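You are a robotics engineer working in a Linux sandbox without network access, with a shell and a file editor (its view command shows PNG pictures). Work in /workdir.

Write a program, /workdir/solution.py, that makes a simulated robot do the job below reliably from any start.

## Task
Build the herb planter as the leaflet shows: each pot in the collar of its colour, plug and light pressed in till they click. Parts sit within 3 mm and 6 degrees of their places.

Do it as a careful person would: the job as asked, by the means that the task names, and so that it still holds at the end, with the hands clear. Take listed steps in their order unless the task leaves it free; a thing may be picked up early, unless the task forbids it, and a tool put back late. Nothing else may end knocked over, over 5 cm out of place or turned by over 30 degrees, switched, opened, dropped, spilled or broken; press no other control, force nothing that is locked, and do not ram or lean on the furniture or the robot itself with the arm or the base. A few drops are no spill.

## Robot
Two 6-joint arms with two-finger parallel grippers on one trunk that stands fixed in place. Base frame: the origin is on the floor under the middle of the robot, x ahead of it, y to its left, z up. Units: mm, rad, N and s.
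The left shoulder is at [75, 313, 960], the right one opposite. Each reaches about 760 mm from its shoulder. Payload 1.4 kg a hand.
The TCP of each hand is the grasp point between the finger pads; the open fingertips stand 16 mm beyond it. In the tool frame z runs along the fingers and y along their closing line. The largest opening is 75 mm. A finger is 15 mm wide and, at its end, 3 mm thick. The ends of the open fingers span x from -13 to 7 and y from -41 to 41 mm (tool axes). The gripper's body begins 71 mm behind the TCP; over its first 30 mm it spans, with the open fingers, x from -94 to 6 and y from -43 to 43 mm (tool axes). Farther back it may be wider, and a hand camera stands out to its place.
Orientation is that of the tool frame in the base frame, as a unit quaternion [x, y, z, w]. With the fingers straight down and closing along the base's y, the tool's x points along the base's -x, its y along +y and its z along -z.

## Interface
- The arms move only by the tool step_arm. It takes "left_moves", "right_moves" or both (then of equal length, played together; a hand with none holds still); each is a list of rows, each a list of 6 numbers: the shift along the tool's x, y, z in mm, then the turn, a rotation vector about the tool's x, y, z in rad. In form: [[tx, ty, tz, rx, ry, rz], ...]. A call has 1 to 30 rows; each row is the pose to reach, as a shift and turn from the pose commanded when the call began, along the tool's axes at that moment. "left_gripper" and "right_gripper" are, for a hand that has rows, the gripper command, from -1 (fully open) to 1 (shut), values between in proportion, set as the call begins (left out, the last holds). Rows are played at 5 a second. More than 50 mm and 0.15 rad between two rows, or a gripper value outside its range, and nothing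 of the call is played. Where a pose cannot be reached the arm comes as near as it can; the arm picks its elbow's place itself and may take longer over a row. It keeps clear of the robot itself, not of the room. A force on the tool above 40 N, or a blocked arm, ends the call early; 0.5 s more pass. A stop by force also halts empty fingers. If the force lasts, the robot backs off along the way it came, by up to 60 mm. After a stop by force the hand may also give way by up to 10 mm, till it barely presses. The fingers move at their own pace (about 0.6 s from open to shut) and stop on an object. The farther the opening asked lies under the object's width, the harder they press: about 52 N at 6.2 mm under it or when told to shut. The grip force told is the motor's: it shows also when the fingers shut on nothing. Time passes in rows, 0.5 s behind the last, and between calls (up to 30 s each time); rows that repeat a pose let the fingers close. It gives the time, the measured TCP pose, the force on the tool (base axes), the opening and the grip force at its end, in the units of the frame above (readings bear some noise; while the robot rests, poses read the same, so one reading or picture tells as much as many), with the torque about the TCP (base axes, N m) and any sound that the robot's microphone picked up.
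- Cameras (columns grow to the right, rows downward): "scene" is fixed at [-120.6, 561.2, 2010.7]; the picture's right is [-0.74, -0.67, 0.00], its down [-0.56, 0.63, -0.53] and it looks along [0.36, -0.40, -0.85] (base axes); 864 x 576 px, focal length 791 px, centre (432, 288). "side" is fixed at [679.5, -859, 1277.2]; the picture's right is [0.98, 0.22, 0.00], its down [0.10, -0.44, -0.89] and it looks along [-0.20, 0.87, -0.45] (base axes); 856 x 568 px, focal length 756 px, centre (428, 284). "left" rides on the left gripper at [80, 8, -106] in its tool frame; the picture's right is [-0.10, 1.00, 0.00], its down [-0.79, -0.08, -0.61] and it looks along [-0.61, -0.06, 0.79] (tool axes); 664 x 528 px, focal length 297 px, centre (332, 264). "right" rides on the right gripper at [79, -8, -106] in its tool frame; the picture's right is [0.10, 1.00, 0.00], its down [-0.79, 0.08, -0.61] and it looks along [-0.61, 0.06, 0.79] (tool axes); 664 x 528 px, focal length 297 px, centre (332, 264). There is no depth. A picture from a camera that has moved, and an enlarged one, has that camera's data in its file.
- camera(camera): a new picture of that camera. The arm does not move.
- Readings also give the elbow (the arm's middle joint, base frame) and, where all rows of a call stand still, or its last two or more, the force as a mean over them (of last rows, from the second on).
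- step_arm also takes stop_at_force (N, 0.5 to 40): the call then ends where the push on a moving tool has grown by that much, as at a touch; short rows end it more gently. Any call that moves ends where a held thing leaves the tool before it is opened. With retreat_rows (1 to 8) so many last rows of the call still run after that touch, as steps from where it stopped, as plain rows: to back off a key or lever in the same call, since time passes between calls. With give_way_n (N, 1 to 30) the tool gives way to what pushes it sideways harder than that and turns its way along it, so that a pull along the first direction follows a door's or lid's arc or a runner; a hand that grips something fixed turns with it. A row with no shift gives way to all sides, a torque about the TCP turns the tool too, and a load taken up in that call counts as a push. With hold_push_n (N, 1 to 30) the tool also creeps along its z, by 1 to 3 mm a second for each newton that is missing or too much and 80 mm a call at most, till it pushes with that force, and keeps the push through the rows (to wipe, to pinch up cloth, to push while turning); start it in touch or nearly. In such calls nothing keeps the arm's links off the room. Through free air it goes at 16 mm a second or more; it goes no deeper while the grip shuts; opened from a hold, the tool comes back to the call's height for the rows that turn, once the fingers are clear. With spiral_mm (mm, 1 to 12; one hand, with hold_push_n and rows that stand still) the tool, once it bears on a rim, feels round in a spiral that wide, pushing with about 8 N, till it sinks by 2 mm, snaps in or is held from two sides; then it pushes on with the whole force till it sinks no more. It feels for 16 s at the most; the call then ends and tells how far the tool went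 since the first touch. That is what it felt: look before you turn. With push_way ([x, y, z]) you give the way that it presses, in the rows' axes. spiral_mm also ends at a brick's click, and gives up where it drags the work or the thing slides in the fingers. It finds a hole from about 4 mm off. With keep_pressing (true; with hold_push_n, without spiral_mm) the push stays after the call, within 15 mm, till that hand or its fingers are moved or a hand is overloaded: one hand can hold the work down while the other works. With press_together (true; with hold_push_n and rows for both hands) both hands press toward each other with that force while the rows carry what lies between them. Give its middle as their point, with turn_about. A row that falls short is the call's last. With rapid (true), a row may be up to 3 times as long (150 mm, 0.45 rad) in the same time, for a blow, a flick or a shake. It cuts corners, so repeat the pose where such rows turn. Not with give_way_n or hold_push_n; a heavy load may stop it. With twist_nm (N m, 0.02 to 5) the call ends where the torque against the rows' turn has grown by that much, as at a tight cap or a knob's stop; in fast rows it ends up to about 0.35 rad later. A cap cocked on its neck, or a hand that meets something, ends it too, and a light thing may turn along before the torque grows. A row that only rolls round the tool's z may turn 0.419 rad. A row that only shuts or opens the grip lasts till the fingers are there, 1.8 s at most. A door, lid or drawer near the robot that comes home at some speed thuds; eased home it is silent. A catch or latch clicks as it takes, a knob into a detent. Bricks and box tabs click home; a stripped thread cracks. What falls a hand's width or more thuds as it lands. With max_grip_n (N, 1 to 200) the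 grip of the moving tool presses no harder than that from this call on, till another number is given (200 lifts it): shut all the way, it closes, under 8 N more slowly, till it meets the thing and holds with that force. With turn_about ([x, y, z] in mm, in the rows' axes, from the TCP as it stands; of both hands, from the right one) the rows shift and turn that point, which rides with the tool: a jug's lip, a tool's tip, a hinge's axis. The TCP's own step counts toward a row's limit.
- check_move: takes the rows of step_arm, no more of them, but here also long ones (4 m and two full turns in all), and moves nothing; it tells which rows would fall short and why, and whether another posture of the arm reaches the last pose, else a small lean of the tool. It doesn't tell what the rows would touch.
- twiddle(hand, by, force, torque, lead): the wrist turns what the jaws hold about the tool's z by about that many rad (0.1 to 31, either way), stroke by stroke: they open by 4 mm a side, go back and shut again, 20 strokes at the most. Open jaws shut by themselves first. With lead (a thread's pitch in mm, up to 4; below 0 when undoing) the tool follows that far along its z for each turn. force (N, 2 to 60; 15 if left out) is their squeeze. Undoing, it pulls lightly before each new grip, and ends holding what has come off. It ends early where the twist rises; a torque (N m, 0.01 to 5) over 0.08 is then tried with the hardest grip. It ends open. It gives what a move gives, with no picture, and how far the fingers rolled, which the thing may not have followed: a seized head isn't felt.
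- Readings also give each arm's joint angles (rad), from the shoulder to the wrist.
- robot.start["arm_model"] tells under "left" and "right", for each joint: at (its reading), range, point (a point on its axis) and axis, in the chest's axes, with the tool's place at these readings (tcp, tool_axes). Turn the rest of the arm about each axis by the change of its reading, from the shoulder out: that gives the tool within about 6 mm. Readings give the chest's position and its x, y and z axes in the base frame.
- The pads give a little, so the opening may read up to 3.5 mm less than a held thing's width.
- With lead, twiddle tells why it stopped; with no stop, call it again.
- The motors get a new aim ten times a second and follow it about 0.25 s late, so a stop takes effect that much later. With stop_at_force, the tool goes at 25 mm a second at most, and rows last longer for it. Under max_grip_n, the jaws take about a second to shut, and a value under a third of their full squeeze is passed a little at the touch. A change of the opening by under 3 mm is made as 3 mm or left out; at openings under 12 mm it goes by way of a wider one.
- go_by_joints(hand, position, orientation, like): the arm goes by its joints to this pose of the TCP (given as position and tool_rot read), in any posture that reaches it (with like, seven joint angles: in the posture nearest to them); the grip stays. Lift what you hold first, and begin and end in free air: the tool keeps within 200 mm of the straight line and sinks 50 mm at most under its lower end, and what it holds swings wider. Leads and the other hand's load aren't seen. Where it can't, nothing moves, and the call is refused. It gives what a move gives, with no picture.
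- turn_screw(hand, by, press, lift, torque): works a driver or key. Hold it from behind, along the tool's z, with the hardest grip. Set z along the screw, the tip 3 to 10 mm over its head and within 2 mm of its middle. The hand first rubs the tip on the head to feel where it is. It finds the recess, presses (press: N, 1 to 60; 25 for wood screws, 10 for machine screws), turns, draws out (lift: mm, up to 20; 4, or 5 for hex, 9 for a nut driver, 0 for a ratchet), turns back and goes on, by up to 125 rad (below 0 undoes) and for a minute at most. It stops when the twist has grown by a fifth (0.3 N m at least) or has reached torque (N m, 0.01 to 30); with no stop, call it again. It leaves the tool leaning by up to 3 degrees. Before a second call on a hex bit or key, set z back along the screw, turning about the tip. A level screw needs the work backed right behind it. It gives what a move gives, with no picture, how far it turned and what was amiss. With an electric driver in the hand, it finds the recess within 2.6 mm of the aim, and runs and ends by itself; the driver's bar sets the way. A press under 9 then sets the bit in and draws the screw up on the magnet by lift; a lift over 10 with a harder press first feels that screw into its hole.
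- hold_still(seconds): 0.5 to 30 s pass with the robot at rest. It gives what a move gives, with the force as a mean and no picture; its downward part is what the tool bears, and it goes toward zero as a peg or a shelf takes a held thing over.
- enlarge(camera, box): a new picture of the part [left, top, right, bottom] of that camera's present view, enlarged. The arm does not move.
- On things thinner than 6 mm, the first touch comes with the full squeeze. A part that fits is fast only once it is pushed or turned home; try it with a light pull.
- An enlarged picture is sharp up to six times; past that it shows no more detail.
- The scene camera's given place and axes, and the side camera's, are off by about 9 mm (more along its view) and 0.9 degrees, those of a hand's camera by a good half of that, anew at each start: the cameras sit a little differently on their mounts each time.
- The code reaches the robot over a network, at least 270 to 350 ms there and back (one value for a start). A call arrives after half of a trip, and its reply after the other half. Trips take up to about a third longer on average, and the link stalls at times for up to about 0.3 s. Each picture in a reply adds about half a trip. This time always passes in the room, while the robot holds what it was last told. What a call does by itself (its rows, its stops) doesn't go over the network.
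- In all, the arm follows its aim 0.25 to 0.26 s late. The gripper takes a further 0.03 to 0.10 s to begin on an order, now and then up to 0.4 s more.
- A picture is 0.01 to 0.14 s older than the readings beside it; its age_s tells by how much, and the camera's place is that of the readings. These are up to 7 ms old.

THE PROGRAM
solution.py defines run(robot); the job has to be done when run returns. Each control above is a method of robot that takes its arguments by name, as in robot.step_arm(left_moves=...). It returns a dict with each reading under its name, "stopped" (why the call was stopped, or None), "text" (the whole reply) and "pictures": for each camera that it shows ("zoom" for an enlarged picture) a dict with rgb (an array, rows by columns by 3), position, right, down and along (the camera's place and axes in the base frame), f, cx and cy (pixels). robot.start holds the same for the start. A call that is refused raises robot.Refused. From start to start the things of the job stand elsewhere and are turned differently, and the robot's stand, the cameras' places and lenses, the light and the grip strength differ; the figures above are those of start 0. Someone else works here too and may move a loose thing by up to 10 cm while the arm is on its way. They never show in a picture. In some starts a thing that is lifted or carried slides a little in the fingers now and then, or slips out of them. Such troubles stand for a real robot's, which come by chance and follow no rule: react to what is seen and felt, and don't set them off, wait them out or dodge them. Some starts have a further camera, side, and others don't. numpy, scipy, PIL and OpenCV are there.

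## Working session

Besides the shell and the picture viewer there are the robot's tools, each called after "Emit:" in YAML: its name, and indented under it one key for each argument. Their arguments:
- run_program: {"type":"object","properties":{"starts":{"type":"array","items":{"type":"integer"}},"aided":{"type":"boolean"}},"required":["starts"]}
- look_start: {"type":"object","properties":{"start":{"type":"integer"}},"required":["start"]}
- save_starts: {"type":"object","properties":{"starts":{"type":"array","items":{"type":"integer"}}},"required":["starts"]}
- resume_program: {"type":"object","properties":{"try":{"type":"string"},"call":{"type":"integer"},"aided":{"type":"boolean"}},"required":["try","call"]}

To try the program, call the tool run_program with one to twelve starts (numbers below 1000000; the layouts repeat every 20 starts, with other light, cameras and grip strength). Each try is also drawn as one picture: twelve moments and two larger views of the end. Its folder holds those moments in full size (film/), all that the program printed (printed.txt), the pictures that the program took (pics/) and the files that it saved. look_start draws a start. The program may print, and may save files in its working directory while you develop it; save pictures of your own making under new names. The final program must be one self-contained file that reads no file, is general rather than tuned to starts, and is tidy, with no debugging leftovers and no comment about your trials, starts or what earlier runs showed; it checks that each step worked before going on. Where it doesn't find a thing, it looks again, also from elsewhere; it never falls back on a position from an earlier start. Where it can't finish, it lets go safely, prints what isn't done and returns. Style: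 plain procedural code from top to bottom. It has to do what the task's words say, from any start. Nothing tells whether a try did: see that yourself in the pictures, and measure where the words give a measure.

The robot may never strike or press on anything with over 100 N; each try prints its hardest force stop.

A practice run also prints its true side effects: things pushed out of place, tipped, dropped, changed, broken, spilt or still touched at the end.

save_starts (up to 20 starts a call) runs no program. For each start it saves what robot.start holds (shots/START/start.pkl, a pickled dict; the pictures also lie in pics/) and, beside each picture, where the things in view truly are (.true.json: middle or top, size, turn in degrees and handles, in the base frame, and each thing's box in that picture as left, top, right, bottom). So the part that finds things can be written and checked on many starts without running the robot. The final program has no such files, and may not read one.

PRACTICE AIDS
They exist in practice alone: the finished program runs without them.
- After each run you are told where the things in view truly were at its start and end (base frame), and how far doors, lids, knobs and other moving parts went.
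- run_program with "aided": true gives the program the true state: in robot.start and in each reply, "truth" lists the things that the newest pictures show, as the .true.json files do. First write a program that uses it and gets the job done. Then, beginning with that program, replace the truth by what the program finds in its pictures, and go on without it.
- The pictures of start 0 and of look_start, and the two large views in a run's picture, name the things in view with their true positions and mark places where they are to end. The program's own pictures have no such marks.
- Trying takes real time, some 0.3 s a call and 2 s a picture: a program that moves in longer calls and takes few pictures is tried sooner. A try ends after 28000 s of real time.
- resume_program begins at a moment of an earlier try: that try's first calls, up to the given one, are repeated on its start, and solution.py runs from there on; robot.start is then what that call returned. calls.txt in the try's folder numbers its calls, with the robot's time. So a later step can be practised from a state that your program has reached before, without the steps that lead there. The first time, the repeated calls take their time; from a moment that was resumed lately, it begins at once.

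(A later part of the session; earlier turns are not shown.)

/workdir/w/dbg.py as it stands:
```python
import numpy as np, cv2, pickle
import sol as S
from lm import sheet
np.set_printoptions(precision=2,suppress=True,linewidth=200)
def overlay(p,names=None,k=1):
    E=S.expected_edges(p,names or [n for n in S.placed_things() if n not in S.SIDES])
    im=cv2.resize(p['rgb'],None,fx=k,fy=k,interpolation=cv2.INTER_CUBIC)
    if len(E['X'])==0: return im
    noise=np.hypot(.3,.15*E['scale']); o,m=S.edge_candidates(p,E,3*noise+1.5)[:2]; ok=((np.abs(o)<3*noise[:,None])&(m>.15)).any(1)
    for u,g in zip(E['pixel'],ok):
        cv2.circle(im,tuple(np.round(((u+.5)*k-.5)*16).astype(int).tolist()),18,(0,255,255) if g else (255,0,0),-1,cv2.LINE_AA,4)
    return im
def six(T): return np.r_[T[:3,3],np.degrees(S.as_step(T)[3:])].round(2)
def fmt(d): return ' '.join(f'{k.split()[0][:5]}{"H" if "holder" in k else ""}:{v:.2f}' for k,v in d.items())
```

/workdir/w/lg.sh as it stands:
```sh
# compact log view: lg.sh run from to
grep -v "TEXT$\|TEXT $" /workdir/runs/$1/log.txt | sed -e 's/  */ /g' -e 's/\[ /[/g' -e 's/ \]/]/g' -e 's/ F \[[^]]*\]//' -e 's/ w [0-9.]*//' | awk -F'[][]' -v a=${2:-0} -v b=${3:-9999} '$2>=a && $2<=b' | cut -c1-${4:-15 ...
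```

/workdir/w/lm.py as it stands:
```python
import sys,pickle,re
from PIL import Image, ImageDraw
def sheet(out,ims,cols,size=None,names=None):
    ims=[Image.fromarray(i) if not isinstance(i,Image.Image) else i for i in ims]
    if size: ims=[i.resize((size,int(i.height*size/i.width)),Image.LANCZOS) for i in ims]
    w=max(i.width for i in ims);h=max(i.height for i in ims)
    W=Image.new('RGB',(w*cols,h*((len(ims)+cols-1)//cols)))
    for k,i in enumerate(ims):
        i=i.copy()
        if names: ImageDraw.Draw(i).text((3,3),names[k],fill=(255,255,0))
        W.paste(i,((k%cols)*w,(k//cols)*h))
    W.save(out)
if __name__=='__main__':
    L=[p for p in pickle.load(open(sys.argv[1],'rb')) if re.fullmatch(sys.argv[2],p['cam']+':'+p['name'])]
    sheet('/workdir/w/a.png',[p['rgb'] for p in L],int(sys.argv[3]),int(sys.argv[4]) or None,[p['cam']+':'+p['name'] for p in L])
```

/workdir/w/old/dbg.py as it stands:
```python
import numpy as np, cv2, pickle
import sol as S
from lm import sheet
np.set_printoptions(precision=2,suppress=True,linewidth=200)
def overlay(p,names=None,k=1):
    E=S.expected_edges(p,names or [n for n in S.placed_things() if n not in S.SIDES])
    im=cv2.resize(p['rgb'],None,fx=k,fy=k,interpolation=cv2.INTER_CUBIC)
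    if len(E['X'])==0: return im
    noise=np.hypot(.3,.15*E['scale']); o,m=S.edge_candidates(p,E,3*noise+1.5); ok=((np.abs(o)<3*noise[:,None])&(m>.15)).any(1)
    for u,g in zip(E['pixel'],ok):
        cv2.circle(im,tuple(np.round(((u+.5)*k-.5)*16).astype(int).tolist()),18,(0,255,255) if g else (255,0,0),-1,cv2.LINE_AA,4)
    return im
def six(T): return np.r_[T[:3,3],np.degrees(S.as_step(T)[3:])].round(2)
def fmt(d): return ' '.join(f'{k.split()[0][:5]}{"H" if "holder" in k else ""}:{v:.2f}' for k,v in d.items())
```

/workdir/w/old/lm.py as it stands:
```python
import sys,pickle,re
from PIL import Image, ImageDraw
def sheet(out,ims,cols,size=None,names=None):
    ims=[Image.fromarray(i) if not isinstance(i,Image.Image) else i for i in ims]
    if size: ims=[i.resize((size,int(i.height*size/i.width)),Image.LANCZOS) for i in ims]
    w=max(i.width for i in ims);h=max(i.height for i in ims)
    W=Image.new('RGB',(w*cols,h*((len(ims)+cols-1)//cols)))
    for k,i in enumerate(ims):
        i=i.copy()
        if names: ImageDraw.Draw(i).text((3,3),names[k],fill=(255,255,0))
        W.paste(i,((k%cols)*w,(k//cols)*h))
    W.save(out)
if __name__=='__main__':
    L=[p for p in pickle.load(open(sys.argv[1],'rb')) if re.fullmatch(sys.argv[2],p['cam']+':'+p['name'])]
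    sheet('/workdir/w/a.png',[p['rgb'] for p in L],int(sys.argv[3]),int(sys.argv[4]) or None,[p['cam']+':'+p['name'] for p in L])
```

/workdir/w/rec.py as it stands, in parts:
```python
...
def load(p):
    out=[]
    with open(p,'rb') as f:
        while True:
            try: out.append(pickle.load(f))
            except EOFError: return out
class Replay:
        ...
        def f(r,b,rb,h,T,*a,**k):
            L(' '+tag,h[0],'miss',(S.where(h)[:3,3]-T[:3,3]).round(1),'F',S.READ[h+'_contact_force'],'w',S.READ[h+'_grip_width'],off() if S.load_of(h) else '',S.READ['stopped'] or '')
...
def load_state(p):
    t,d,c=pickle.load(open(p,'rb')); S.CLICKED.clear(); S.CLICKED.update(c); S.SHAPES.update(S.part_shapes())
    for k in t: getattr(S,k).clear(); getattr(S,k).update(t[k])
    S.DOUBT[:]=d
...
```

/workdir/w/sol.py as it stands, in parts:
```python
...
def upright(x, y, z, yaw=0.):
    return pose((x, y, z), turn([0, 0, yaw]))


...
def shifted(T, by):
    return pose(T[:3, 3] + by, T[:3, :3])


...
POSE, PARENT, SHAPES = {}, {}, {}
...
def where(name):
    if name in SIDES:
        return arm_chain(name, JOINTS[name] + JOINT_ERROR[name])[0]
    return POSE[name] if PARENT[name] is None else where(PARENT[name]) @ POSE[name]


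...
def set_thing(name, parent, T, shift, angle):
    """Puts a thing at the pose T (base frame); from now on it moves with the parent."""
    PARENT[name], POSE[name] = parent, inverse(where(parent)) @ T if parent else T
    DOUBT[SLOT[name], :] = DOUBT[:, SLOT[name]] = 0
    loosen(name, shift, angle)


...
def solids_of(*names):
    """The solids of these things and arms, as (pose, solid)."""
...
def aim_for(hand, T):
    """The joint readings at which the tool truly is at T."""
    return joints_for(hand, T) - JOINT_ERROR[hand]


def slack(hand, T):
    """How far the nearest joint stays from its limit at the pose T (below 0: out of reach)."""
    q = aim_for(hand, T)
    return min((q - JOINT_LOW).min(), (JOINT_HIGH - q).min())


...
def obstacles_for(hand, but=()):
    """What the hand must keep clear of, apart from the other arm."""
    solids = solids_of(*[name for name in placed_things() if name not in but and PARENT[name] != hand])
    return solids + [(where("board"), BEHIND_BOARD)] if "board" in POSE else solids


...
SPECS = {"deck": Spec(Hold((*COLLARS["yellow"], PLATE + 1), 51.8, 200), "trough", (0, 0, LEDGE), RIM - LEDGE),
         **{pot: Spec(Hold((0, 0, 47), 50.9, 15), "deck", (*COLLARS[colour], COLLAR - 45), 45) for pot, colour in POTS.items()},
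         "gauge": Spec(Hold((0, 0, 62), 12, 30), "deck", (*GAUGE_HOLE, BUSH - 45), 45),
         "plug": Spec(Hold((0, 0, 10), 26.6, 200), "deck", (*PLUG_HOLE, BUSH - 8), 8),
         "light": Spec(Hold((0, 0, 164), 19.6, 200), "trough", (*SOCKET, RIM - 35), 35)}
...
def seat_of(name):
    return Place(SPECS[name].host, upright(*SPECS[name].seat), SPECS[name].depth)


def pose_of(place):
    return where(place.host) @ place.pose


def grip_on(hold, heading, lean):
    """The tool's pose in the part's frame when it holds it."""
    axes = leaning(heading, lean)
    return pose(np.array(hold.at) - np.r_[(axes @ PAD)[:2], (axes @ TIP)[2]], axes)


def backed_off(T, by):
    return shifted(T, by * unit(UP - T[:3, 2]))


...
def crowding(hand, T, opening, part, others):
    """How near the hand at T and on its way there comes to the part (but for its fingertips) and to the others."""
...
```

Emit:
run_program:
  starts: [53,54,55,56,57,58,59,60,61,62,65,68]

```text
start 53: the program ran to its end; ended at 1251 s after 530 calls; force stops 0; side effects: none; picture: runs/033_start53/film.png
truly, at the start (base frame, mm): pot deck middle [550.0, 175.0, 780.0], turned 0.0 degrees; basil net pot middle [430.0, -400.0, 791.0], turned -90.0 degrees; thyme net pot middle [425.0, 280.0, 791.0], turned -90.0 degrees; chive net pot middle [430.0, -315.0, 791.0], turned -90.0 degrees; parsley net pot middle [510.0, 280.0, 791.0], turned -90.0 degrees; water gauge middle [585.0, 280.0, 806.0], turned -90.0 degrees; filler plug middle [505.0, -320.0, 772.0], turned -90.0 degrees; planter light middle [597.0, -360.0, 851.0], turned -90.0 degrees; planter board middle [550.0, -70.0, 778.0], turned -90.0 degrees; herb trough middle [590.0, -70.0, 796.0], turned -90.0 degrees
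truly, at the end (base frame, mm): pot deck middle [578.0, -70.0, 830.0], turned -90.0 degrees; basil net pot middle [579.0, 54.0, 822.0], turned -61.0 degrees; thyme net pot middle [578.0, -11.0, 822.0], turned -83.0 degrees; chive net pot middle [577.0, -76.0, 822.0], turned -46.0 degrees; parsley net pot middle [578.0, -141.0, 822.0], turned -150.0 degrees; water gauge middle [598.0, -203.0, 831.0], turned -129.0 degrees; filler plug middle [557.0, -203.0, 835.0], turned -90.0 degrees; planter light middle [604.0, -70.0, 887.0], turned -90.0 degrees
truly, parts that move: nutcracker lever turns from -95 (shut) to 0 (open) degrees: -95 at the start, -95 to -95 on the way, -95 at the end
[530] The planter is built.
real s 1860 cpu 170

start 54: the program ran to its end; ended at 1511 s after 624 calls; force stops 0; side effects: none; picture: runs/033_start54/film.png
truly, at the start (base frame, mm): pot deck middle [550.0, 175.0, 780.0], turned 0.0 degrees; basil net pot middle [430.0, -400.0, 791.0], turned -90.0 degrees; thyme net pot middle [425.0, 280.0, 791.0], turned -90.0 degrees; chive net pot middle [430.0, -315.0, 791.0], turned -90.0 degrees; parsley net pot middle [510.0, 280.0, 791.0], turned -90.0 degrees; water gauge middle [585.0, 280.0, 806.0], turned -90.0 degrees; filler plug middle [505.0, -320.0, 772.0], turned -90.0 degrees; planter light middle [597.0, -360.0, 851.0], turned -90.0 degrees
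truly, at the end (base frame, mm): pot deck middle [581.0, -70.0, 830.0], turned -90.0 degrees; basil net pot middle [581.0, 55.0, 822.0], turned -67.0 degrees; thyme net pot middle [581.0, -10.0, 822.0], turned -158.0 degrees; chive net pot middle [581.0, -75.0, 822.0], turned -37.0 degrees; parsley net pot middle [581.0, -140.0, 822.0], turned -97.0 degrees; water gauge middle [602.0, -203.0, 831.0], turned -165.0 degrees; filler plug middle [561.0, -203.0, 835.0], turned -90.0 degrees; planter light middle [605.0, -70.0, 887.0], turned -90.0 degrees
truly, parts that move: hand coffee mill crank turns from 0 (shut) to 360 (open) degrees: 0 at the start, 0 to 0 on the way, 0 at the end; nutcracker lever turns from -95 (shut) to 0 (open) degrees: -95 at the start, -95 to -95 on the way, -95 at the end
[624] The planter is built.
real s 2148 cpu 199

start 55: the program ran to its end; ended at 1532 s after 643 calls; force stops 0; side effects: none; picture: runs/033_start55/film.png
truly, at the start (base frame, mm): pot deck middle [550.0, 175.0, 780.0], turned 0.0 degrees; basil net pot middle [430.0, -400.0, 791.0], turned -90.0 degrees; thyme net pot middle [425.0, 280.0, 791.0], turned -90.0 degrees; chive net pot middle [430.0, -315.0, 791.0], turned -90.0 degrees; parsley net pot middle [510.0, 280.0, 791.0], turned -90.0 degrees; water gauge middle [585.0, 280.0, 806.0], turned -90.0 degrees; filler plug middle [505.0, -320.0, 772.0], turned -90.0 degrees; planter light middle [597.0, -360.0, 851.0], turned -90.0 degrees
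truly, at the end (base frame, mm): pot deck middle [580.0, -70.0, 830.0], turned -90.0 degrees; basil net pot middle [581.0, 54.0, 822.0], turned 15.0 degrees; thyme net pot middle [581.0, -11.0, 822.0], turned -159.0 degrees; chive net pot middle [581.0, -76.0, 822.0], turned -45.0 degrees; parsley net pot middle [580.0, -141.0, 822.0], turned -150.0 degrees; water gauge middle [601.0, -203.0, 831.0], turned -161.0 degrees; filler plug middle [561.0, -203.0, 835.0], turned -91.0 degrees; planter light middle [605.0, -71.0, 887.0], turned -90.0 degrees
truly, parts that move: nutcracker lever turns from -95 (shut) to 0 (open) degrees: -95 at the start, -95 to -95 on the way, -95 at the end
[643] The planter is built.
real s 2226 cpu 222

start 56: the program ran to its end; ended at 810 s after 351 calls; force stops 0; side effects: none; picture: runs/033_start56/film.png
truly, at the start (base frame, mm): pot deck middle [550.0, 175.0, 780.0], turned 0.0 degrees; basil net pot middle [430.0, -400.0, 791.0], turned -90.0 degrees; thyme net pot middle [425.0, 280.0, 791.0], turned -90.0 degrees; chive net pot middle [430.0, -315.0, 791.0], turned -90.0 degrees; parsley net pot middle [510.0, 280.0, 791.0], turned -90.0 degrees; water gauge middle [585.0, 280.0, 806.0], turned -90.0 degrees; filler plug middle [505.0, -320.0, 772.0], turned -90.0 degrees; planter light middle [597.0, -360.0, 851.0], turned -90.0 degrees
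truly, at the end (base frame, mm): pot deck middle [580.0, -71.0, 830.0], turned -90.0 degrees; basil net pot middle [430.0, -400.0, 791.0], turned -90.0 degrees; thyme net pot middle [409.0, 309.0, 783.0], turned 115.0 degrees; chive net pot middle [581.0, -76.0, 822.0], turned -38.0 degrees; parsley net pot middle [581.0, -141.0, 822.0], turned -107.0 degrees; water gauge middle [585.0, 280.0, 806.0], turned -90.0 degrees; filler plug middle [505.0, -320.0, 772.0], turned -90.0 degrees; planter light middle [597.0, -360.0, 851.0], turned -90.0 degrees; herb trough middle [590.0, -70.0, 796.0], turned -90.0 degrees; planter board middle [550.0, -70.0, 778.0], turned -90.0 degrees; planter leaflet middle [825.0, -70.0, 883.0], turned -90.0 degrees; hand coffee mill crank middle [642.0, 242.0, 565.0], turned to 0.0 degrees (shut 0.0, open 360.0)
truly, parts that move: hand coffee mill crank turns from 0 (shut) to 360 (open) degrees: 0 at the start, 0 to 0 on the way, 0 at the end
[223] Trouble: the left arm fell short: stopped in row 12 (left hand): the held thing left the tool; the commanded pose is now the measured one
[250] Trouble: the thyme pot is not where it was
[275] Trouble: the thyme pot is not where it was
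[300] Trouble: the thyme pot is not where it was
dev stop
real s 1027 cpu 131

start 57: the program ran to its end; ended at 366 s after 154 calls; force stops 0; side effects: none; picture: runs/033_start57/film.png
truly, at the start (base frame, mm): pot deck middle [550.0, 175.0, 780.0], turned 0.0 degrees; basil net pot middle [430.0, -400.0, 791.0], turned -90.0 degrees; thyme net pot middle [425.0, 280.0, 791.0], turned -90.0 degrees; chive net pot middle [430.0, -315.0, 791.0], turned -90.0 degrees; parsley net pot middle [510.0, 280.0, 791.0], turned -90.0 degrees; water gauge middle [585.0, 280.0, 806.0], turned -90.0 degrees; filler plug middle [505.0, -320.0, 772.0], turned -90.0 degrees; planter light middle [597.0, -360.0, 851.0], turned -90.0 degrees
truly, at the end (base frame, mm): pot deck middle [434.0, -57.0, 768.0], turned -91.0 degrees; basil net pot middle [430.0, -400.0, 791.0], turned -90.0 degrees; thyme net pot middle [425.0, 280.0, 791.0], turned -90.0 degrees; chive net pot middle [430.0, -315.0, 791.0], turned -90.0 degrees; parsley net pot middle [510.0, 280.0, 791.0], turned -90.0 degrees; water gauge middle [585.0, 280.0, 806.0], turned -90.0 degrees; filler plug middle [505.0, -320.0, 772.0], turned -90.0 degrees; planter light middle [597.0, -360.0, 851.0], turned -90.0 degrees; planter board middle [550.0, -70.0, 778.0], turned -90.0 degrees; herb trough middle [590.0, -70.0, 796.0], turned -90.0 degrees; planter leaflet middle [838.0, -80.0, 883.0], turned -91.0 degrees
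[84] Trouble: the deck is not where it was
[117] Trouble: the deck is not where it was
[132] Trouble: the deck is not where it was
[143] Trouble: the deck is not where it was
dev stop
real s 512 cpu 72

start 58: the program ran to its end; ended at 1563 s after 666 calls; force stops 0; side effects: none; picture: runs/033_start58/film.png
truly, at the start (base frame, mm): pot deck middle [550.0, 175.0, 780.0], turned 0.0 degrees; basil net pot middle [430.0, -400.0, 791.0], turned -90.0 degrees; thyme net pot middle [425.0, 280.0, 791.0], turned -90.0 degrees; chive net pot middle [430.0, -315.0, 791.0], turned -90.0 degrees; parsley net pot middle [510.0, 280.0, 791.0], turned -90.0 degrees; water gauge middle [585.0, 280.0, 806.0], turned -90.0 degrees; filler plug middle [505.0, -320.0, 772.0], turned -90.0 degrees; planter light middle [597.0, -360.0, 851.0], turned -90.0 degrees
truly, at the end (base frame, mm): pot deck middle [579.0, -70.0, 830.0], turned -90.0 degrees; basil net pot middle [580.0, 55.0, 822.0], turned -53.0 degrees; thyme net pot middle [579.0, -10.0, 822.0], turned -91.0 degrees; chive net pot middle [580.0, -75.0, 822.0], turned -45.0 degrees; parsley net pot middle [580.0, -141.0, 822.0], turned -135.0 degrees; water gauge middle [600.0, -203.0, 831.0], turned -164.0 degrees; filler plug middle [559.0, -203.0, 835.0], turned -91.0 degrees; planter light middle [604.0, -71.0, 887.0], turned -89.0 degrees
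truly, parts that move: nutcracker lever turns from -95 (shut) to 0 (open) degrees: -95 at the start, -95 to -95 on the way, -95 at the end; cherry stoner plunger slides from 0 (shut) to 34 (open) mm: -0 at the start, -0 to -0 on the way, -0 at the end
[594] Trouble: the light is not where it was
[666] The planter is built.
real s 2202 cpu 208

start 59: the program ran to its end; ended at 1394 s after 588 calls; force stops 0; side effects: none; picture: runs/033_start59/film.png
truly, at the start (base frame, mm): pot deck middle [550.0, 175.0, 780.0], turned 0.0 degrees; basil net pot middle [430.0, -400.0, 791.0], turned -90.0 degrees; thyme net pot middle [425.0, 280.0, 791.0], turned -90.0 degrees; chive net pot middle [430.0, -315.0, 791.0], turned -90.0 degrees; parsley net pot middle [510.0, 280.0, 791.0], turned -90.0 degrees; water gauge middle [585.0, 280.0, 806.0], turned -90.0 degrees; filler plug middle [505.0, -320.0, 772.0], turned -90.0 degrees; planter light middle [597.0, -360.0, 851.0], turned -90.0 degrees
truly, at the end (base frame, mm): pot deck middle [579.0, -70.0, 830.0], turned -90.0 degrees; basil net pot middle [579.0, 55.0, 822.0], turned -60.0 degrees; thyme net pot middle [579.0, -10.0, 822.0], turned -108.0 degrees; chive net pot middle [579.0, -75.0, 822.0], turned -45.0 degrees; parsley net pot middle [579.0, -140.0, 822.0], turned -97.0 degrees; water gauge middle [600.0, -203.0, 831.0], turned -158.0 degrees; filler plug middle [560.0, -203.0, 835.0], turned -90.0 degrees; planter light middle [605.0, -70.0, 887.0], turned -90.0 degrees
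truly, parts that move: nutcracker lever turns from -95 (shut) to 0 (open) degrees: -95 at the start, -95 to -95 on the way, -95 at the end
[217] Trouble: the thyme pot is not where it was
[588] The planter is built.
real s 2074 cpu 209

start 60: the program ran to its end; ended at 1626 s after 682 calls; force stops 0; side effects: none; picture: runs/033_start60/film.png
truly, at the start (base frame, mm): pot deck middle [550.0, 175.0, 780.0], turned 0.0 degrees; basil net pot middle [430.0, -400.0, 791.0], turned -90.0 degrees; thyme net pot middle [425.0, 280.0, 791.0], turned -90.0 degrees; chive net pot middle [430.0, -315.0, 791.0], turned -90.0 degrees; parsley net pot middle [510.0, 280.0, 791.0], turned -90.0 degrees; water gauge middle [585.0, 280.0, 806.0], turned -90.0 degrees; filler plug middle [505.0, -320.0, 772.0], turned -90.0 degrees; planter light middle [597.0, -360.0, 851.0], turned -90.0 degrees
truly, at the end (base frame, mm): pot deck middle [580.0, -71.0, 830.0], turned -90.0 degrees; basil net pot middle [579.0, 54.0, 822.0], turned -60.0 degrees; thyme net pot middle [580.0, -12.0, 822.0], turned -159.0 degrees; chive net pot middle [579.0, -76.0, 822.0], turned -45.0 degrees; parsley net pot middle [580.0, -142.0, 822.0], turned -127.0 degrees; water gauge middle [601.0, -204.0, 831.0], turned -149.0 degrees; filler plug middle [560.0, -204.0, 835.0], turned -90.0 degrees; planter light middle [605.0, -71.0, 887.0], turned -90.0 degrees
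truly, parts that move: nutcracker lever turns from -95 (shut) to 0 (open) degrees: -95 at the start, -95 to -95 on the way, -95 at the end
[682] The planter is built.
real s 2323 cpu 238

start 61: the program ran to its end; ended at 1774 s after 781 calls; force stops 0; side effects: none; picture: runs/033_start61/film.png
truly, at the start (base frame, mm): pot deck middle [550.0, 175.0, 780.0], turned 0.0 degrees; basil net pot middle [430.0, -400.0, 791.0], turned -90.0 degrees; thyme net pot middle [425.0, 280.0, 791.0], turned -90.0 degrees; chive net pot middle [430.0, -315.0, 791.0], turned -90.0 degrees; parsley net pot middle [510.0, 280.0, 791.0], turned -90.0 degrees; water gauge middle [585.0, 280.0, 806.0], turned -90.0 degrees; filler plug middle [505.0, -320.0, 772.0], turned -90.0 degrees; planter light middle [597.0, -360.0, 851.0], turned -90.0 degrees
truly, at the end (base frame, mm): pot deck middle [580.0, -70.0, 830.0], turned -90.0 degrees; basil net pot middle [579.0, 54.0, 822.0], turned -60.0 degrees; thyme net pot middle [580.0, -10.0, 822.0], turned -90.0 degrees; chive net pot middle [581.0, -75.0, 822.0], turned -45.0 degrees; parsley net pot middle [581.0, -141.0, 822.0], turned -119.0 degrees; water gauge middle [602.0, -202.0, 831.0], turned -147.0 degrees; filler plug middle [561.0, -203.0, 835.0], turned -90.0 degrees; planter light middle [605.0, -70.0, 887.0], turned -90.0 degrees; herb trough middle [590.0, -70.0, 796.0], turned -90.0 degrees; planter board middle [550.0, -70.0, 778.0], turned -90.0 degrees
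truly, parts that move: nutcracker lever turns from -95 (shut) to 0 (open) degrees: -95 at the start, -95 to -95 on the way, -95 at the end
[86] Trouble: the deck is not where it was
[111] Trouble: the deck is not where it was
[144] Trouble: the deck is not where it was
[781] The planter is built.
real s 2456 cpu 294

start 62: the program ran to its end; ended at 1521 s after 659 calls; force stops 0; side effects: none; picture: runs/033_start62/film.png
truly, at the start (base frame, mm): pot deck middle [550.0, 175.0, 780.0], turned 0.0 degrees; basil net pot middle [430.0, -400.0, 791.0], turned -90.0 degrees; thyme net pot middle [425.0, 280.0, 791.0], turned -90.0 degrees; chive net pot middle [430.0, -315.0, 791.0], turned -90.0 degrees; parsley net pot middle [510.0, 280.0, 791.0], turned -90.0 degrees; water gauge middle [585.0, 280.0, 806.0], turned -90.0 degrees; filler plug middle [505.0, -320.0, 772.0], turned -90.0 degrees; planter light middle [597.0, -360.0, 851.0], turned -90.0 degrees
truly, at the end (base frame, mm): pot deck middle [580.0, -71.0, 830.0], turned -90.0 degrees; basil net pot middle [581.0, 54.0, 822.0], turned -65.0 degrees; thyme net pot middle [580.0, -11.0, 822.0], turned -90.0 degrees; chive net pot middle [581.0, -75.0, 822.0], turned -38.0 degrees; parsley net pot middle [581.0, -141.0, 822.0], turned -148.0 degrees; water gauge middle [602.0, -203.0, 831.0], turned -155.0 degrees; filler plug middle [561.0, -204.0, 835.0], turned -90.0 degrees; planter light middle [605.0, -71.0, 887.0], turned -90.0 degrees
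truly, parts that move: nutcracker lever turns from -95 (shut) to 0 (open) degrees: -95 at the start, -95 to -95 on the way, -95 at the end
[578] Trouble: the right arm fell short: stopped in row 7 (right hand): the held thing left the tool; the commanded pose is now the measured one
[659] The planter is built.
real s 2141 cpu 205

start 65: the program ran to its end; ended at 1549 s after 643 calls; force stops 0; side effects: none; picture: runs/033_start65/film.png
truly, at the start (base frame, mm): pot deck middle [550.0, 175.0, 780.0], turned 0.0 degrees; basil net pot middle [430.0, -400.0, 791.0], turned -90.0 degrees; thyme net pot middle [425.0, 280.0, 791.0], turned -90.0 degrees; chive net pot middle [430.0, -315.0, 791.0], turned -90.0 degrees; parsley net pot middle [510.0, 280.0, 791.0], turned -90.0 degrees; water gauge middle [585.0, 280.0, 806.0], turned -90.0 degrees; filler plug middle [505.0, -320.0, 772.0], turned -90.0 degrees; planter light middle [597.0, -360.0, 851.0], turned -90.0 degrees; planter board middle [550.0, -70.0, 778.0], turned -90.0 degrees; herb trough middle [590.0, -70.0, 796.0], turned -90.0 degrees
truly, at the end (base frame, mm): pot deck middle [580.0, -70.0, 830.0], turned -90.0 degrees; basil net pot middle [580.0, 54.0, 822.0], turned 25.0 degrees; thyme net pot middle [580.0, -10.0, 822.0], turned -150.0 degrees; chive net pot middle [580.0, -75.0, 822.0], turned -31.0 degrees; parsley net pot middle [580.0, -141.0, 822.0], turned -115.0 degrees; water gauge middle [601.0, -203.0, 831.0], turned -142.0 degrees; filler plug middle [560.0, -203.0, 835.0], turned -90.0 degrees; planter light middle [605.0, -70.0, 887.0], turned -90.0 degrees
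truly, parts that move: nutcracker lever turns from -95 (shut) to 0 (open) degrees: -95 at the start, -95 to -95 on the way, -95 at the end
[643] The planter is built.
real s 2255 cpu 218

start 68: the program ran to its end; ended at 1504 s after 638 calls; force stops 0; side effects: none; picture: runs/033_start68/film.png
truly, at the start (base frame, mm): pot deck middle [550.0, 175.0, 780.0], turned 0.0 degrees; basil net pot middle [430.0, -400.0, 791.0], turned -90.0 degrees; thyme net pot middle [425.0, 280.0, 791.0], turned -90.0 degrees; chive net pot middle [430.0, -315.0, 791.0], turned -90.0 degrees; parsley net pot middle [510.0, 280.0, 791.0], turned -90.0 degrees; water gauge middle [585.0, 280.0, 806.0], turned -90.0 degrees; filler plug middle [505.0, -320.0, 772.0], turned -90.0 degrees; planter light middle [597.0, -360.0, 851.0], turned -90.0 degrees
truly, at the end (base frame, mm): pot deck middle [579.0, -70.0, 830.0], turned -90.0 degrees; basil net pot middle [579.0, 55.0, 822.0], turned 0.0 degrees; thyme net pot middle [579.0, -11.0, 822.0], turned -75.0 degrees; chive net pot middle [579.0, -75.0, 822.0], turned -38.0 degrees; parsley net pot middle [579.0, -140.0, 822.0], turned -135.0 degrees; water gauge middle [599.0, -203.0, 831.0], turned -157.0 degrees; filler plug middle [558.0, -203.0, 835.0], turned -90.0 degrees; planter light middle [605.0, -71.0, 887.0], turned -90.0 degrees
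truly, parts that move: nutcracker lever turns from -95 (shut) to 0 (open) degrees: -95 at the start, -95 to -95 on the way, -95 at the end
[552] Trouble: the light is not where it was
[638] The planter is built.
real s 2156 cpu 204
```

```bash
cd /workdir; sh w/lg.sh 033_start57 16 135 135 | grep -v "travel . miss \[[^]]*\] *$" | cut -c1-135 | head -70
```

```text
[16] fit sc tro:73/73/0 
[16] fit sc tro:93/93/0 
[16] fit le tro:66/116/0 dL [-6.2 -0.5 -7.]
[16] fit ri tro:54/82/0 dR [0.5 -6.5 -1.8]
[16] fit si tro:81/86/0 
[16] STOCK done: []
[16] PLAN deck none
[16] PLAN deck left head 15 lean 21 spin 0 to board t 64
[17] grip l (69.8,) 70.0 0.0
[20] fit lesc tro:15/24/0 dec:655/764/0 at [558. 170.4 772.1 -0. -0.6 0.] dL [6.9 -4.5 5.2]
[21] glide l miss [-0.3 0.7 0.9] 
[25] settle l miss [-0.9 0.5 -1.8] 
[27] fit lesc tro:7/16/0 dec:607/723/1 at [558. 170.5 772. -0. -0.6 0.] dL [0.3 -0.7 -0.9]
[28] glide l miss [1.9 -0.3 1.8] 
[31] settle l miss [0.5 0.2 0.4] 
[32] fit le tro:9/17/0 dec:381/421/1 at [557.8 170.4 772. -0. -0.5 0.] dL [-0. -0.1 -0.]
[35] settle l miss [0.2 0.3 0.7] 
[36] grip l (0, 200) 51.2 50.7
[37] glide l miss [-6.3 1.2 -10.7] inhand [1.3 -0.1 24. -21. 158.6 3.8] 
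[39] settle l miss [-2.1 1.5 -3.1] inhand [1.3 -0.1 24. -21. 158.6 3.8] 
[41] fit lesc tro:16/19/0 dec:596/685/2 inhand [1.8 -0.8 23.4 -20.7 158.8 3.7] dL [0.3 0.2 0.5]
[43] travel l miss [2.4 1.2 10.5] off [-1.1 2.7 35.5 1.1 -0.2 0.7] 
[45] settle l miss [0.7 -0.1 -0.4] off [-0. 0.8 24.6 0.1 0.2 0.1] 
[49] fit leriscsi tro:254/262/1 dec:1150/1312/2 off [-3.8 5. 24.3 0.4 0.5 0.2] dL [2.2 4.4 -0.2] dR [0.7 -3.5 1.2]
[51] settle l miss [1.3 -1.3 1.8] off [1.3 1.4 7.8 0.1 -0.1 -0.1] 
[55] fit leriscsi tro:234/250/1 dec:1079/1267/2 off [0.1 1.3 7.4 -0.3 2.1 -0.1] dL [1.1 0. 0.] dR [0.2 0.1 0.1]
[56] glide l miss [3.1 -1.1 9.] off [1.1 3.4 6. 0.8 -0. 0.2] 
[60] fit leriscsi tro:237/246/1 dec:1085/1261/1 off [2.4 2.5 6.4 0.3 2.2 -0.1] dL [-1.2 -1. 0.4] dR [0. -0.3 -0.1]
[61] glide l miss [-0.1 -0.4 0.] 
[62] grip l (69.8,) 70.0 0.1
[63] glide l miss [-1.5 -0.2 -2.] 
[67] fit leriscsi tro:280/297/0 dec:1206/1395/2 off [2.7 2.4 6.2 0.3 2.2 0.] dL [-0. 0.5 0.4] dR [0. -0. 0.2]
[67] STATE 67
[74] fit sc tro:74/74/0 
[74] fit sc tro:92/92/0 
[74] fit le tro:79/97/0 dL [-3.4 -1.8 -0.4]
[74] fit ri tro:72/79/0 dR [-1.8 1.8 0.7]
[74] fit si tro:78/84/0 
[74] STOCK done: []
[74] PLAN deck right head 40 lean 32 spin 0 to trough t 288
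[75] grip r (69.8,) 70.0 0.1
[78] fit risc tro:118/126/0 dec:351/400/1 at [449.8 0.3 765.6 1.9 1.5 -90.] dR [1.4 2. -0.2]
[79] glide r miss [-0.5 0.6 -0.4] 
[82] settle r miss [0.4 0.2 -0.3] 
[84] fit risc tro:114/128/0 dec:2/395/188 at [449.8 0.4 765.5 1.9 1.5 -90.] dR [0.6 0.7 -0.3]
[84] PRINT Trouble: the deck is not where it was
[84] STATE 84
[91] fit sc tro:74/74/0 
[91] fit sc tro:93/93/0 
[91] fit le tro:74/96/0 dL [0.8 0.1 0.4]
[91] fit ri tro:83/87/0 dR [-0.9 -1.7 -0.8]
[91] fit si tro:77/84/0 
[91] fit scsclerisi dec:502/1206/133 dL [0.1 0. -0.2] dR [0.1 -0. -0.1]
[91] FIND deck False 
[98] fit sc tro:50/59/0 
[98] fit sc tro:49/69/0 
[98] fit le tro:101/103/0 dL [0.5 0.9 -0.6]
[98] fit ri tro:108/110/0 dR [0.6 1.1 -0.5]
[98] fit si tro:82/84/0 
[98] fit scsclerisi dec:194/904/80 dL [0. 0. 0.] dR [0. 0. 0.]
[98] FIND deck False 
[105] fit sc tro:74/74/0 
[105] fit sc tro:92/92/0 
[105] fit le tro:0/0/0 dL [0. 0. 0.]
[105] fit ri tro:0/0/0 dR [1.2 0.1 -0.9]
[105] fit si tro:83/84/0 
[105] fit scsclerisi dec:516/790/76 dL [-0. 0. -0.] dR [-0. -0. 0.]
[105] fit scsclerisi dec:233/786/108 dL [0. 0. 0.] dR [0. 0. 0.]
[105] fit scsclerisi dec:168/768/210 dL [0. 0. 0.] dR [0. 0. 0.]
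[105] FIND deck True [438.4 -55.6 769.6 0.4 0.7 -90.8]
```

```bash
cd /workdir; for s in 53 54 55 56 57 58 59 60 61 62 65 68; do echo -n "$s: "; grep "PLAN" runs/033_start$s/log.txt | awk '{ if ($NF=="none") printf "%s-none ", substr($3,1,3); else { for(i=1;i<=NF;i++){ if($i=="lean") l=$(i+1); if($i=="to") t=$(i+1); if($i=="left"||$i=="right") h=substr($i,1,1)}; printf "%s:%s%s%s ", substr($3,1,3),h,l,substr(t,1,1)} }'; echo; done; cd w; python - <<'E'
from lm import *
import glob
fs=[sorted(glob.glob('/workdir/runs/033_start57/ov/074_0*'))[0]]+sorted(glob.glob('/workdir/runs/033_start57/ov/067_*'))[:3]
print(fs)
sheet('a.png',[Image.open(f) for f in fs],2,640,[f.split('/')[-1] for f in fs])
E
```

```text
53: dec:l45t par:l55d chi:r30d thy:l40d bas:r45d gau:l70d plu:r35d lig:r58t 
54: dec-none dec:l16b dec:r31t par:l60d chi:r35d thy:l40d bas:r45d gau-none gau:l35b gau:r35d plu:r35d lig:r63t 
55: dec-none dec:l16b dec:r32t par:l60d chi:r30d thy:l40d bas:r45d gau-none gau:l35b gau:r35d plu:r35d lig:r57t 
56: dec:l45t par:l60d chi:r35d thy:l40d thy:l44d thy:l39d thy:l64d thy:l54d thy:l69d 
57: dec-none dec:l21b dec:r32t dec:r30t dec:r35t dec:r30t dec:r34t 
58: dec-none dec:l16b dec:r37t par:l55d chi:r35d thy:l40d bas:r50d gau-none gau:l34b gau:r35d plu:r35d lig:r62t lig:r62t 
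59: dec:l45t par:l60d chi:r35d thy:l40d thy:l40d bas:r50d gau-none gau:l35b gau:r35d plu:r35d lig:r62t 
60: dec-none dec:l20b dec:r36t par:l60d chi:r35d thy:l45d bas:r50d gau-none gau:l34b gau:r35d plu:r35d lig:r62t 
61: dec-none dec:l20b dec:r31t dec:r35t dec:r34t dec:l50t par:l60d chi:r35d thy:l45d bas:r45d gau-none gau:l35b gau:r35d plu:r34d lig:r62t 
62: dec-none dec:l15b dec:r32t par:l60d chi:r30d thy:l40d bas:r45d gau-none gau:l35b gau:r35d plu:r35d lig:r57t lig:r57t 
65: dec-none dec:l15b dec:r31t par:l60d chi:r35d thy:l40d bas:r50d gau-none gau:l35b gau:r36d plu:r35d lig:r62t 
68: dec-none dec:l21b dec:r32t par:l60d chi:r35d thy:l45d bas:r45d gau-none gau:l35b gau:r35d plu:r35d lig:r62t lig:r62t 
['/workdir/runs/033_start57/ov/074_0left.jpg', '/workdir/runs/033_start57/ov/067_0left.jpg', '/workdir/runs/033_start57/ov/067_1right.jpg', '/workdir/runs/033_start57/ov/067_2scene.jpg']
```

View /workdir/w/a.png

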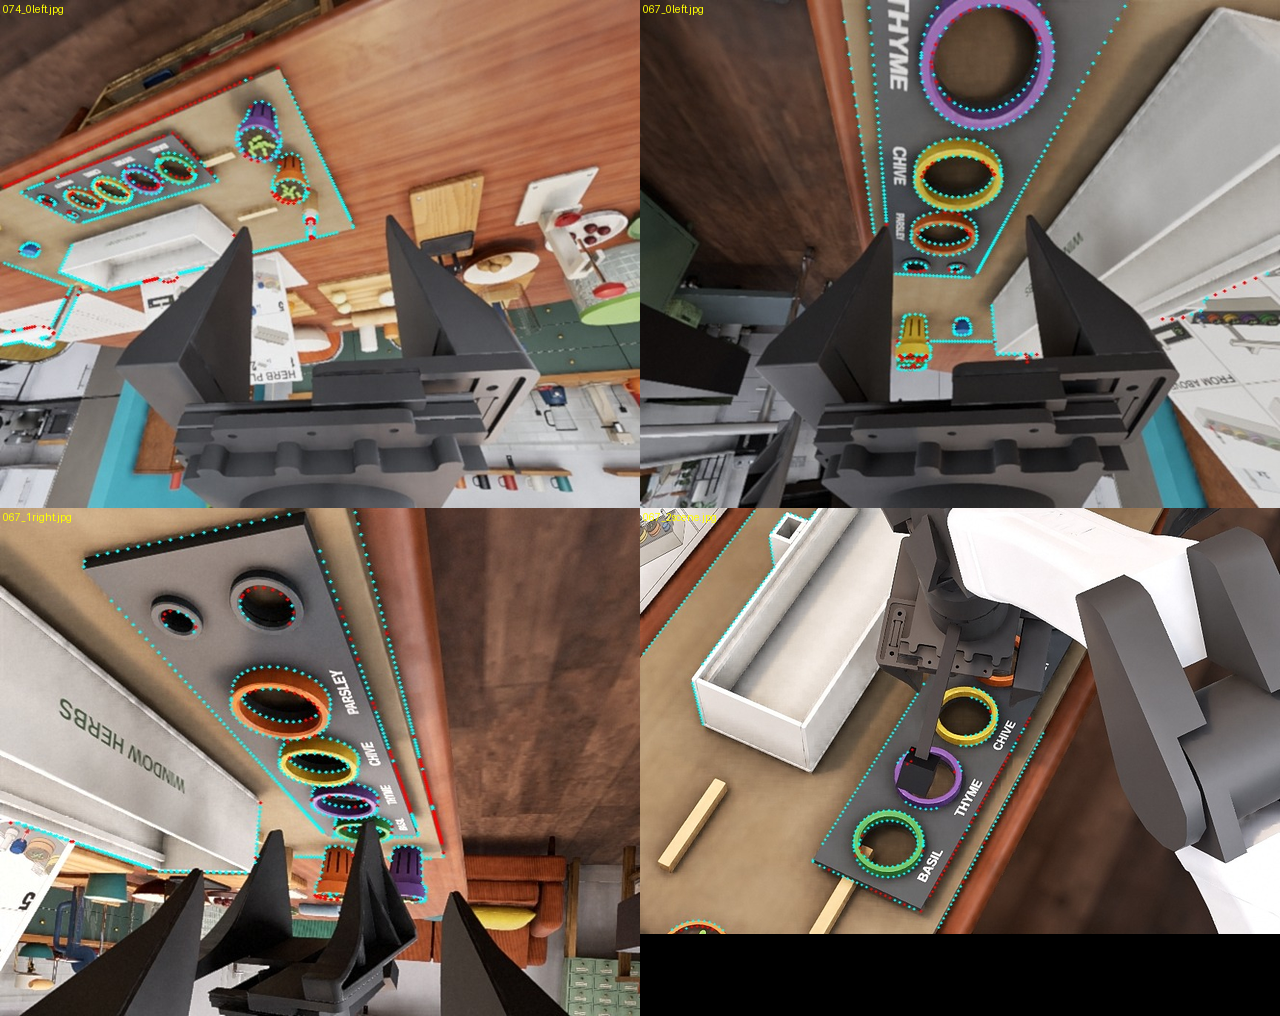

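```bash
cd /workdir/w; cat > k4.py <<'E'
import rec,sol as S,numpy as np,glob,pickle
np.set_printoptions(precision=2,suppress=True,linewidth=200)
for s in (57,61):
    run=f'/workdir/runs/033_start{s}'; n=sorted(int(f.split('state')[-1][:-4]) for f in glob.glob(run+'/state[0-9]*.pkl'))[1]
    rec.load_state(f'{run}/state{n}.pkl'); S.set_thing('deck','board',S.where('board')@S.upright(-245,0,12,np.pi/2),1,1)
    st,goal=S.where('deck'),S.pose_of(S.seat_of('deck')); hold=S.SPECS['deck'].hold; hand='left'; R=[]
    for lean in range(30,66,5):
        for h in np.arange(0,360,7.5):
            g=S.grip_on(hold,h*S.DEG,lean*S.DEG)
            sl=[S.slack(hand,T) for T in (st@g,S.backed_off(st@g,45),goal@g,S.shifted(goal,33*S.UP)@g,S.backed_off(goal@g,45))]
            if min(sl)>-.15: R.append((min(sl),lean,h,np.array(sl),S.crowding(hand,st@g,70,S.solids_of('deck'),S.obstacles_for(hand,['deck'])),S.crowding(hand,goal@g,59,[(goal,x) for x in S.SHAPES['deck']]+S.solids_of('trough'),S.obstacles_for(hand,['deck','trough']))))
    for r in sorted(R,key=lambda r:-r[0])[:7]: print(s,r[1],r[2],r[3],'%.1f %.1f'%r[4:],np.degrees(S.aim_for(hand,st@S.grip_on(hold,r[2]*S.DEG,r[1]*S.DEG))).round(),np.degrees(S.aim_for(hand,goal@S.grip_on(hold,r[2]*S.DEG,r[1]*S.DEG))).round())
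E
python k4.py
```

```text
57 65 30.0 [0.53 0.49 0.54 0.51 0.66] inf inf [-27.  49. 103. -17.  50. -34.] [-29.  59.  72.  -7. -28.  13.]
57 60 37.5 [0.49 0.47 0.5  0.47 0.62] inf 2.9 [-27.  50.  93.   5.  52. -47.] [-31.  58.  70.  -1. -18.  10.]
57 65 22.5 [0.65 0.62 0.43 0.4  0.54] inf inf [-26.  47. 109. -27.  43. -26.] [-27.  61.  66.  -1. -35.  19.]
57 60 45.0 [0.41 0.4  0.55 0.52 0.67] inf 3.9 [-28.  54.  83.  20.  56. -59.] [-33.  56.  73.  -4. -10.   5.]
57 55 52.5 [0.45 0.41 0.44 0.39 0.55] inf 3.4 [-27.  60.  68.  42.  54. -73.] [-35.  58.  66.   5.  -2.   0.]
57 65 37.5 [0.42 0.39 0.61 0.59 0.74] inf 4.2 [-28.  51.  96.  -4.  56. -44.] [-31.  57.  76. -12. -19.   8.]
57 60 30.0 [0.59 0.56 0.42 0.38 0.53] inf inf [-26.  48. 100.  -7.  46. -38.] [-29.  60.  65.   3. -26.  15.]
61 65 30.0 [0.54 0.51 0.55 0.53 0.67] inf inf [-27.  48. 104. -17.  49. -36.] [-29.  58.  73.  -9. -28.  12.]
61 60 37.5 [0.51 0.48 0.51 0.48 0.63] inf 2.9 [-27.  49.  94.   4.  51. -49.] [-31.  57.  71.  -2. -18.   9.]
61 65 22.5 [0.66 0.61 0.45 0.42 0.56] inf inf [-25.  46. 110. -27.  42. -28.] [-27.  61.  67.  -2. -36.  17.]
61 60 45.0 [0.43 0.41 0.56 0.53 0.68] inf 3.9 [-28.  53.  84.  20.  55. -60.] [-33.  56.  73.  -5. -11.   4.]
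61 65 37.5 [0.43 0.4  0.62 0.6  0.75] inf 4.2 [-28.  50.  97.  -4.  55. -46.] [-31.  56.  77. -13. -20.   7.]
61 60 30.0 [0.61 0.58 0.44 0.4  0.55] inf inf [-26.  47. 101.  -8.  46. -39.] [-29.  59.  66.   2. -26.  14.]
61 55 52.5 [0.47 0.45 0.45 0.4  0.56] inf 3.4 [-27.  59.  70.  41.  53. -74.] [-35.  57.  67.   5.  -2.  -1.]
```

```bash
cd /workdir; sh w/lg.sh 033_start56 220 252 130 | grep -v " fit s[ci] \| fit [lr][ei] tro:[0-9/]* d[LR]" | cut -c1-130 | head -16; echo; for a in "58 585 594" "62 570 580" "68 543 552"; do set -- $a; sh w/lg.sh 033_start$1 $2 $3 150 | cut -c1-140; echo; done
```

```text
[221] settle l miss [-0.2 -0.1 -0.3] 
[222] grip l (0, 15) 50.0 14.0
[223] TEXT stopped in row 12 (left hand): the held thing left the tool; the commanded pose is now the measured one
[223] PRINT Trouble: the left arm fell short: stopped in row 12 (left hand): the held thing left the tool; the commanded pose is n
[223] STATE 223
[224] grip l (0, 15) 0.0 38.2
[225] grip l (37.5,) 38.0 0.1
[226] travel l miss [0.5 -0.6 -2.5] 
[227] travel r miss [3.2 2.1 0.5] 
[232] fit scsclerisi thy:14/111/46 dL [0. 0. 0.] dR [0. 0. 0.]
[232] fit scsclerisi thy:0/0/0 dL [0. 0. 0.] dR [0. 0. 0.]
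[232] fit scsclerisi thy:14/112/58 dL [0. 0. 0.] dR [0. 0. 0.]
[232] FIND thyme pot False 
[233] travel l miss [-2.3 2.3 -0.6] 
[234] travel r miss [-3. -1.1 0.7] 
[239] fit scsclerisi thy:15/187/95 dL [0. 0. 0.] dR [0. 0. 0.]

[588] settle r miss [0.1 0.6 -2.] 
[590] fit risc tro:72/74/0 lig:291/417/0 at [640.8 -360. 760.4 1.6 -1.8 -90.2] dR [3.9 0.8 0.7]
[591] glide r miss [0.3 0.2 1.4] 
[593] settle r miss [-0.1 0.5 -0.6] 
[594] fit ri tro:1/1/0 lig:134/298/97 at [640.6 -359.6 760.5 1.6 -1.7 -90.2] dR [-1. 0.8 -0.9]
[594] PRINT Trouble: the light is not where it was
[594] STATE 594

[570] settle r miss [0.2 0.1 -0.5] 
[571] fit ri tro:4/4/0 lig:228/340/15 at [636.6 -357.3 759.8 1.8 -1.7 -90.] dR [0.4 -0. 1.4]
[573] settle r miss [-0.3 -0.1 0.4] 
[574] grip r (0, 200) 19.6 53.5
[578] TEXT stopped in row 7 (right hand): the held thing left the tool; the commanded pose is now the measured one
[578] PRINT Trouble: the right arm fell short: stopped in row 7 (right hand): the held thing left the tool; the commanded pose is now the me
[578] STATE 578
[579] grip r (0, 200) 0.0 36.4
[580] grip r (37.5,) 38.1 0.0

[545] settle r miss [0.3 -0.5 -0.9] 
[547] fit risc tro:74/74/0 lig:255/409/0 at [639.5 -361.8 759.6 1.9 -1.9 -90.1] dR [0.4 0.5 0.8]
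[548] glide r miss [-0.5 -0.9 1.2] 
[551] settle r miss [0.8 -0.3 0.5] 
[552] fit ri tro:1/2/0 lig:113/323/124 at [639.4 -361.8 759.5 1.9 -1.9 -90.1] dR [1.2 0.4 -0.6]
[552] PRINT Trouble: the light is not where it was
[552] STATE 552
```

```bash
cd /workdir; cat > w/slip.py <<'E'
import rec,numpy as np
from scipy.spatial.transform import Rotation as R
def go(robot,run,n,hand,force,off):
    L=rec.load(f'/workdir/runs/{run}/rec.pkl'); lift=L[n+2][1][hand+'_moves']
    A=R.from_quat(robot.start[hand+'_tool_rot']).as_matrix(); h=A[:,2]*[1,1,0]; h/=np.linalg.norm(h); p0=np.array(robot.start[hand+'_position'])
    if off:
        d=A.T@h*off
        r=robot.step_arm(**{hand+'_moves':[list(d+np.array([3,2,3])*(-1)**k*(11-k)/11)+[0,0,0] for k in range(12)]}); print('moved',((np.array(r[hand+'_position'])-p0)@np.c_[h,[0,0,1]]).round(1),end=' ')
    r=robot.step_arm(**{hand+'_moves':[[0]*6]*14,hand+'_gripper':1},max_grip_n=force); print(r[hand+'_grip_width'],r[hand+'_grip_force'],end=' ')
    for k in range(2):
        r=robot.step_arm(**{hand+'_moves':lift})
        print('z',round(r[hand+'_position'][2]-p0[2]),r[hand+'_grip_width'],(r['stopped'] or '')[:18],[l for l in r['text'].split('\n') if l.startswith('heard')],end=' ')
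        if r['stopped']: break
    robot.hold_still(seconds=3)
E
cat > solution.py <<'E'
import sys; sys.path.insert(0,'/workdir/w')
import slip
def run(robot): slip.go(robot,'033_start56',221,'left',5,0)
E
```

```text
(no output)
```

Emit:
resume_program:
  try: "033_start56"
  call: 221

```text
start 56: the program ran to its end; ended at 526 s after 3 calls; force stops 0; side effects: none; picture: runs/034_start56/film.png
truly, at the start (base frame, mm): pot deck middle [550.0, 175.0, 780.0], turned 0.0 degrees; basil net pot middle [430.0, -400.0, 791.0], turned -90.0 degrees; thyme net pot middle [425.0, 280.0, 791.0], turned -90.0 degrees; chive net pot middle [430.0, -315.0, 791.0], turned -90.0 degrees; parsley net pot middle [510.0, 280.0, 791.0], turned -90.0 degrees; water gauge middle [585.0, 280.0, 806.0], turned -90.0 degrees; filler plug middle [505.0, -320.0, 772.0], turned -90.0 degrees; planter light middle [597.0, -360.0, 851.0], turned -90.0 degrees
truly, at the end (base frame, mm): pot deck middle [580.0, -71.0, 830.0], turned -90.0 degrees; basil net pot middle [430.0, -400.0, 791.0], turned -90.0 degrees; thyme net pot middle [419.0, 280.0, 791.0], turned -93.0 degrees; chive net pot middle [581.0, -76.0, 822.0], turned -38.0 degrees; parsley net pot middle [581.0, -141.0, 822.0], turned -107.0 degrees; water gauge middle [585.0, 280.0, 806.0], turned -90.0 degrees; filler plug middle [505.0, -320.0, 772.0], turned -90.0 degrees; planter light middle [597.0, -360.0, 851.0], turned -90.0 degrees; hand coffee mill crank middle [642.0, 242.0, 565.0], turned to 0.0 degrees (shut 0.0, open 360.0); planter board middle [550.0, -70.0, 778.0], turned -90.0 degrees; herb trough middle [590.0, -70.0, 796.0], turned -90.0 degrees; nutcracker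 middle [785.0, 500.0, 784.0], turned -90.0 degrees
truly, parts that move: hand coffee mill crank turns from 0 (shut) to 360 (open) degrees: 0 at the start, 0 to 0 on the way, 0 at the end
50.0 6.3 z 22 40.0 stopped in row 13  []
```

```bash
cd /workdir; sed -i "s/slip.go(.*/slip.go(robot,'029_start48',258,'left',5,0)/" solution.py
```

```text
(no output)
```

Emit:
resume_program:
  try: "029_start48"
  call: 258

```text
start 48: the program ran to its end; ended at 649 s after 4 calls; force stops 0; side effects: hp thyme is still touched; picture: runs/035_start48/film.png
truly, at the start (base frame, mm): pot deck middle [550.0, 175.0, 780.0], turned 0.0 degrees; basil net pot middle [430.0, -400.0, 791.0], turned -90.0 degrees; thyme net pot middle [425.0, 280.0, 791.0], turned -90.0 degrees; chive net pot middle [430.0, -315.0, 791.0], turned -90.0 degrees; parsley net pot middle [510.0, 280.0, 791.0], turned -90.0 degrees; water gauge middle [585.0, 280.0, 806.0], turned -90.0 degrees; filler plug middle [505.0, -320.0, 772.0], turned -90.0 degrees; planter light middle [597.0, -360.0, 851.0], turned -90.0 degrees
truly, at the end (base frame, mm): pot deck middle [581.0, -70.0, 830.0], turned -90.0 degrees; basil net pot middle [430.0, -400.0, 791.0], turned -90.0 degrees; thyme net pot middle [421.0, 279.0, 847.0], turned -88.0 degrees; chive net pot middle [582.0, -75.0, 822.0], turned -78.0 degrees; parsley net pot middle [580.0, -140.0, 822.0], turned -114.0 degrees; water gauge middle [585.0, 280.0, 806.0], turned -90.0 degrees; filler plug middle [505.0, -320.0, 772.0], turned -90.0 degrees; planter light middle [597.0, -360.0, 851.0], turned -90.0 degrees; planter board middle [550.0, -70.0, 778.0], turned -90.0 degrees; herb trough middle [590.0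, -70.0, 796.0], turned -90.0 degrees
50.4 3.7 z 27 50.0  [] z 56 50.0  []
```

```bash
cd /workdir; sed -i "s/slip.go(.*/slip.go(robot,'033_start56',221,'left',15,-6)/" solution.py
```

```text
(no output)
```

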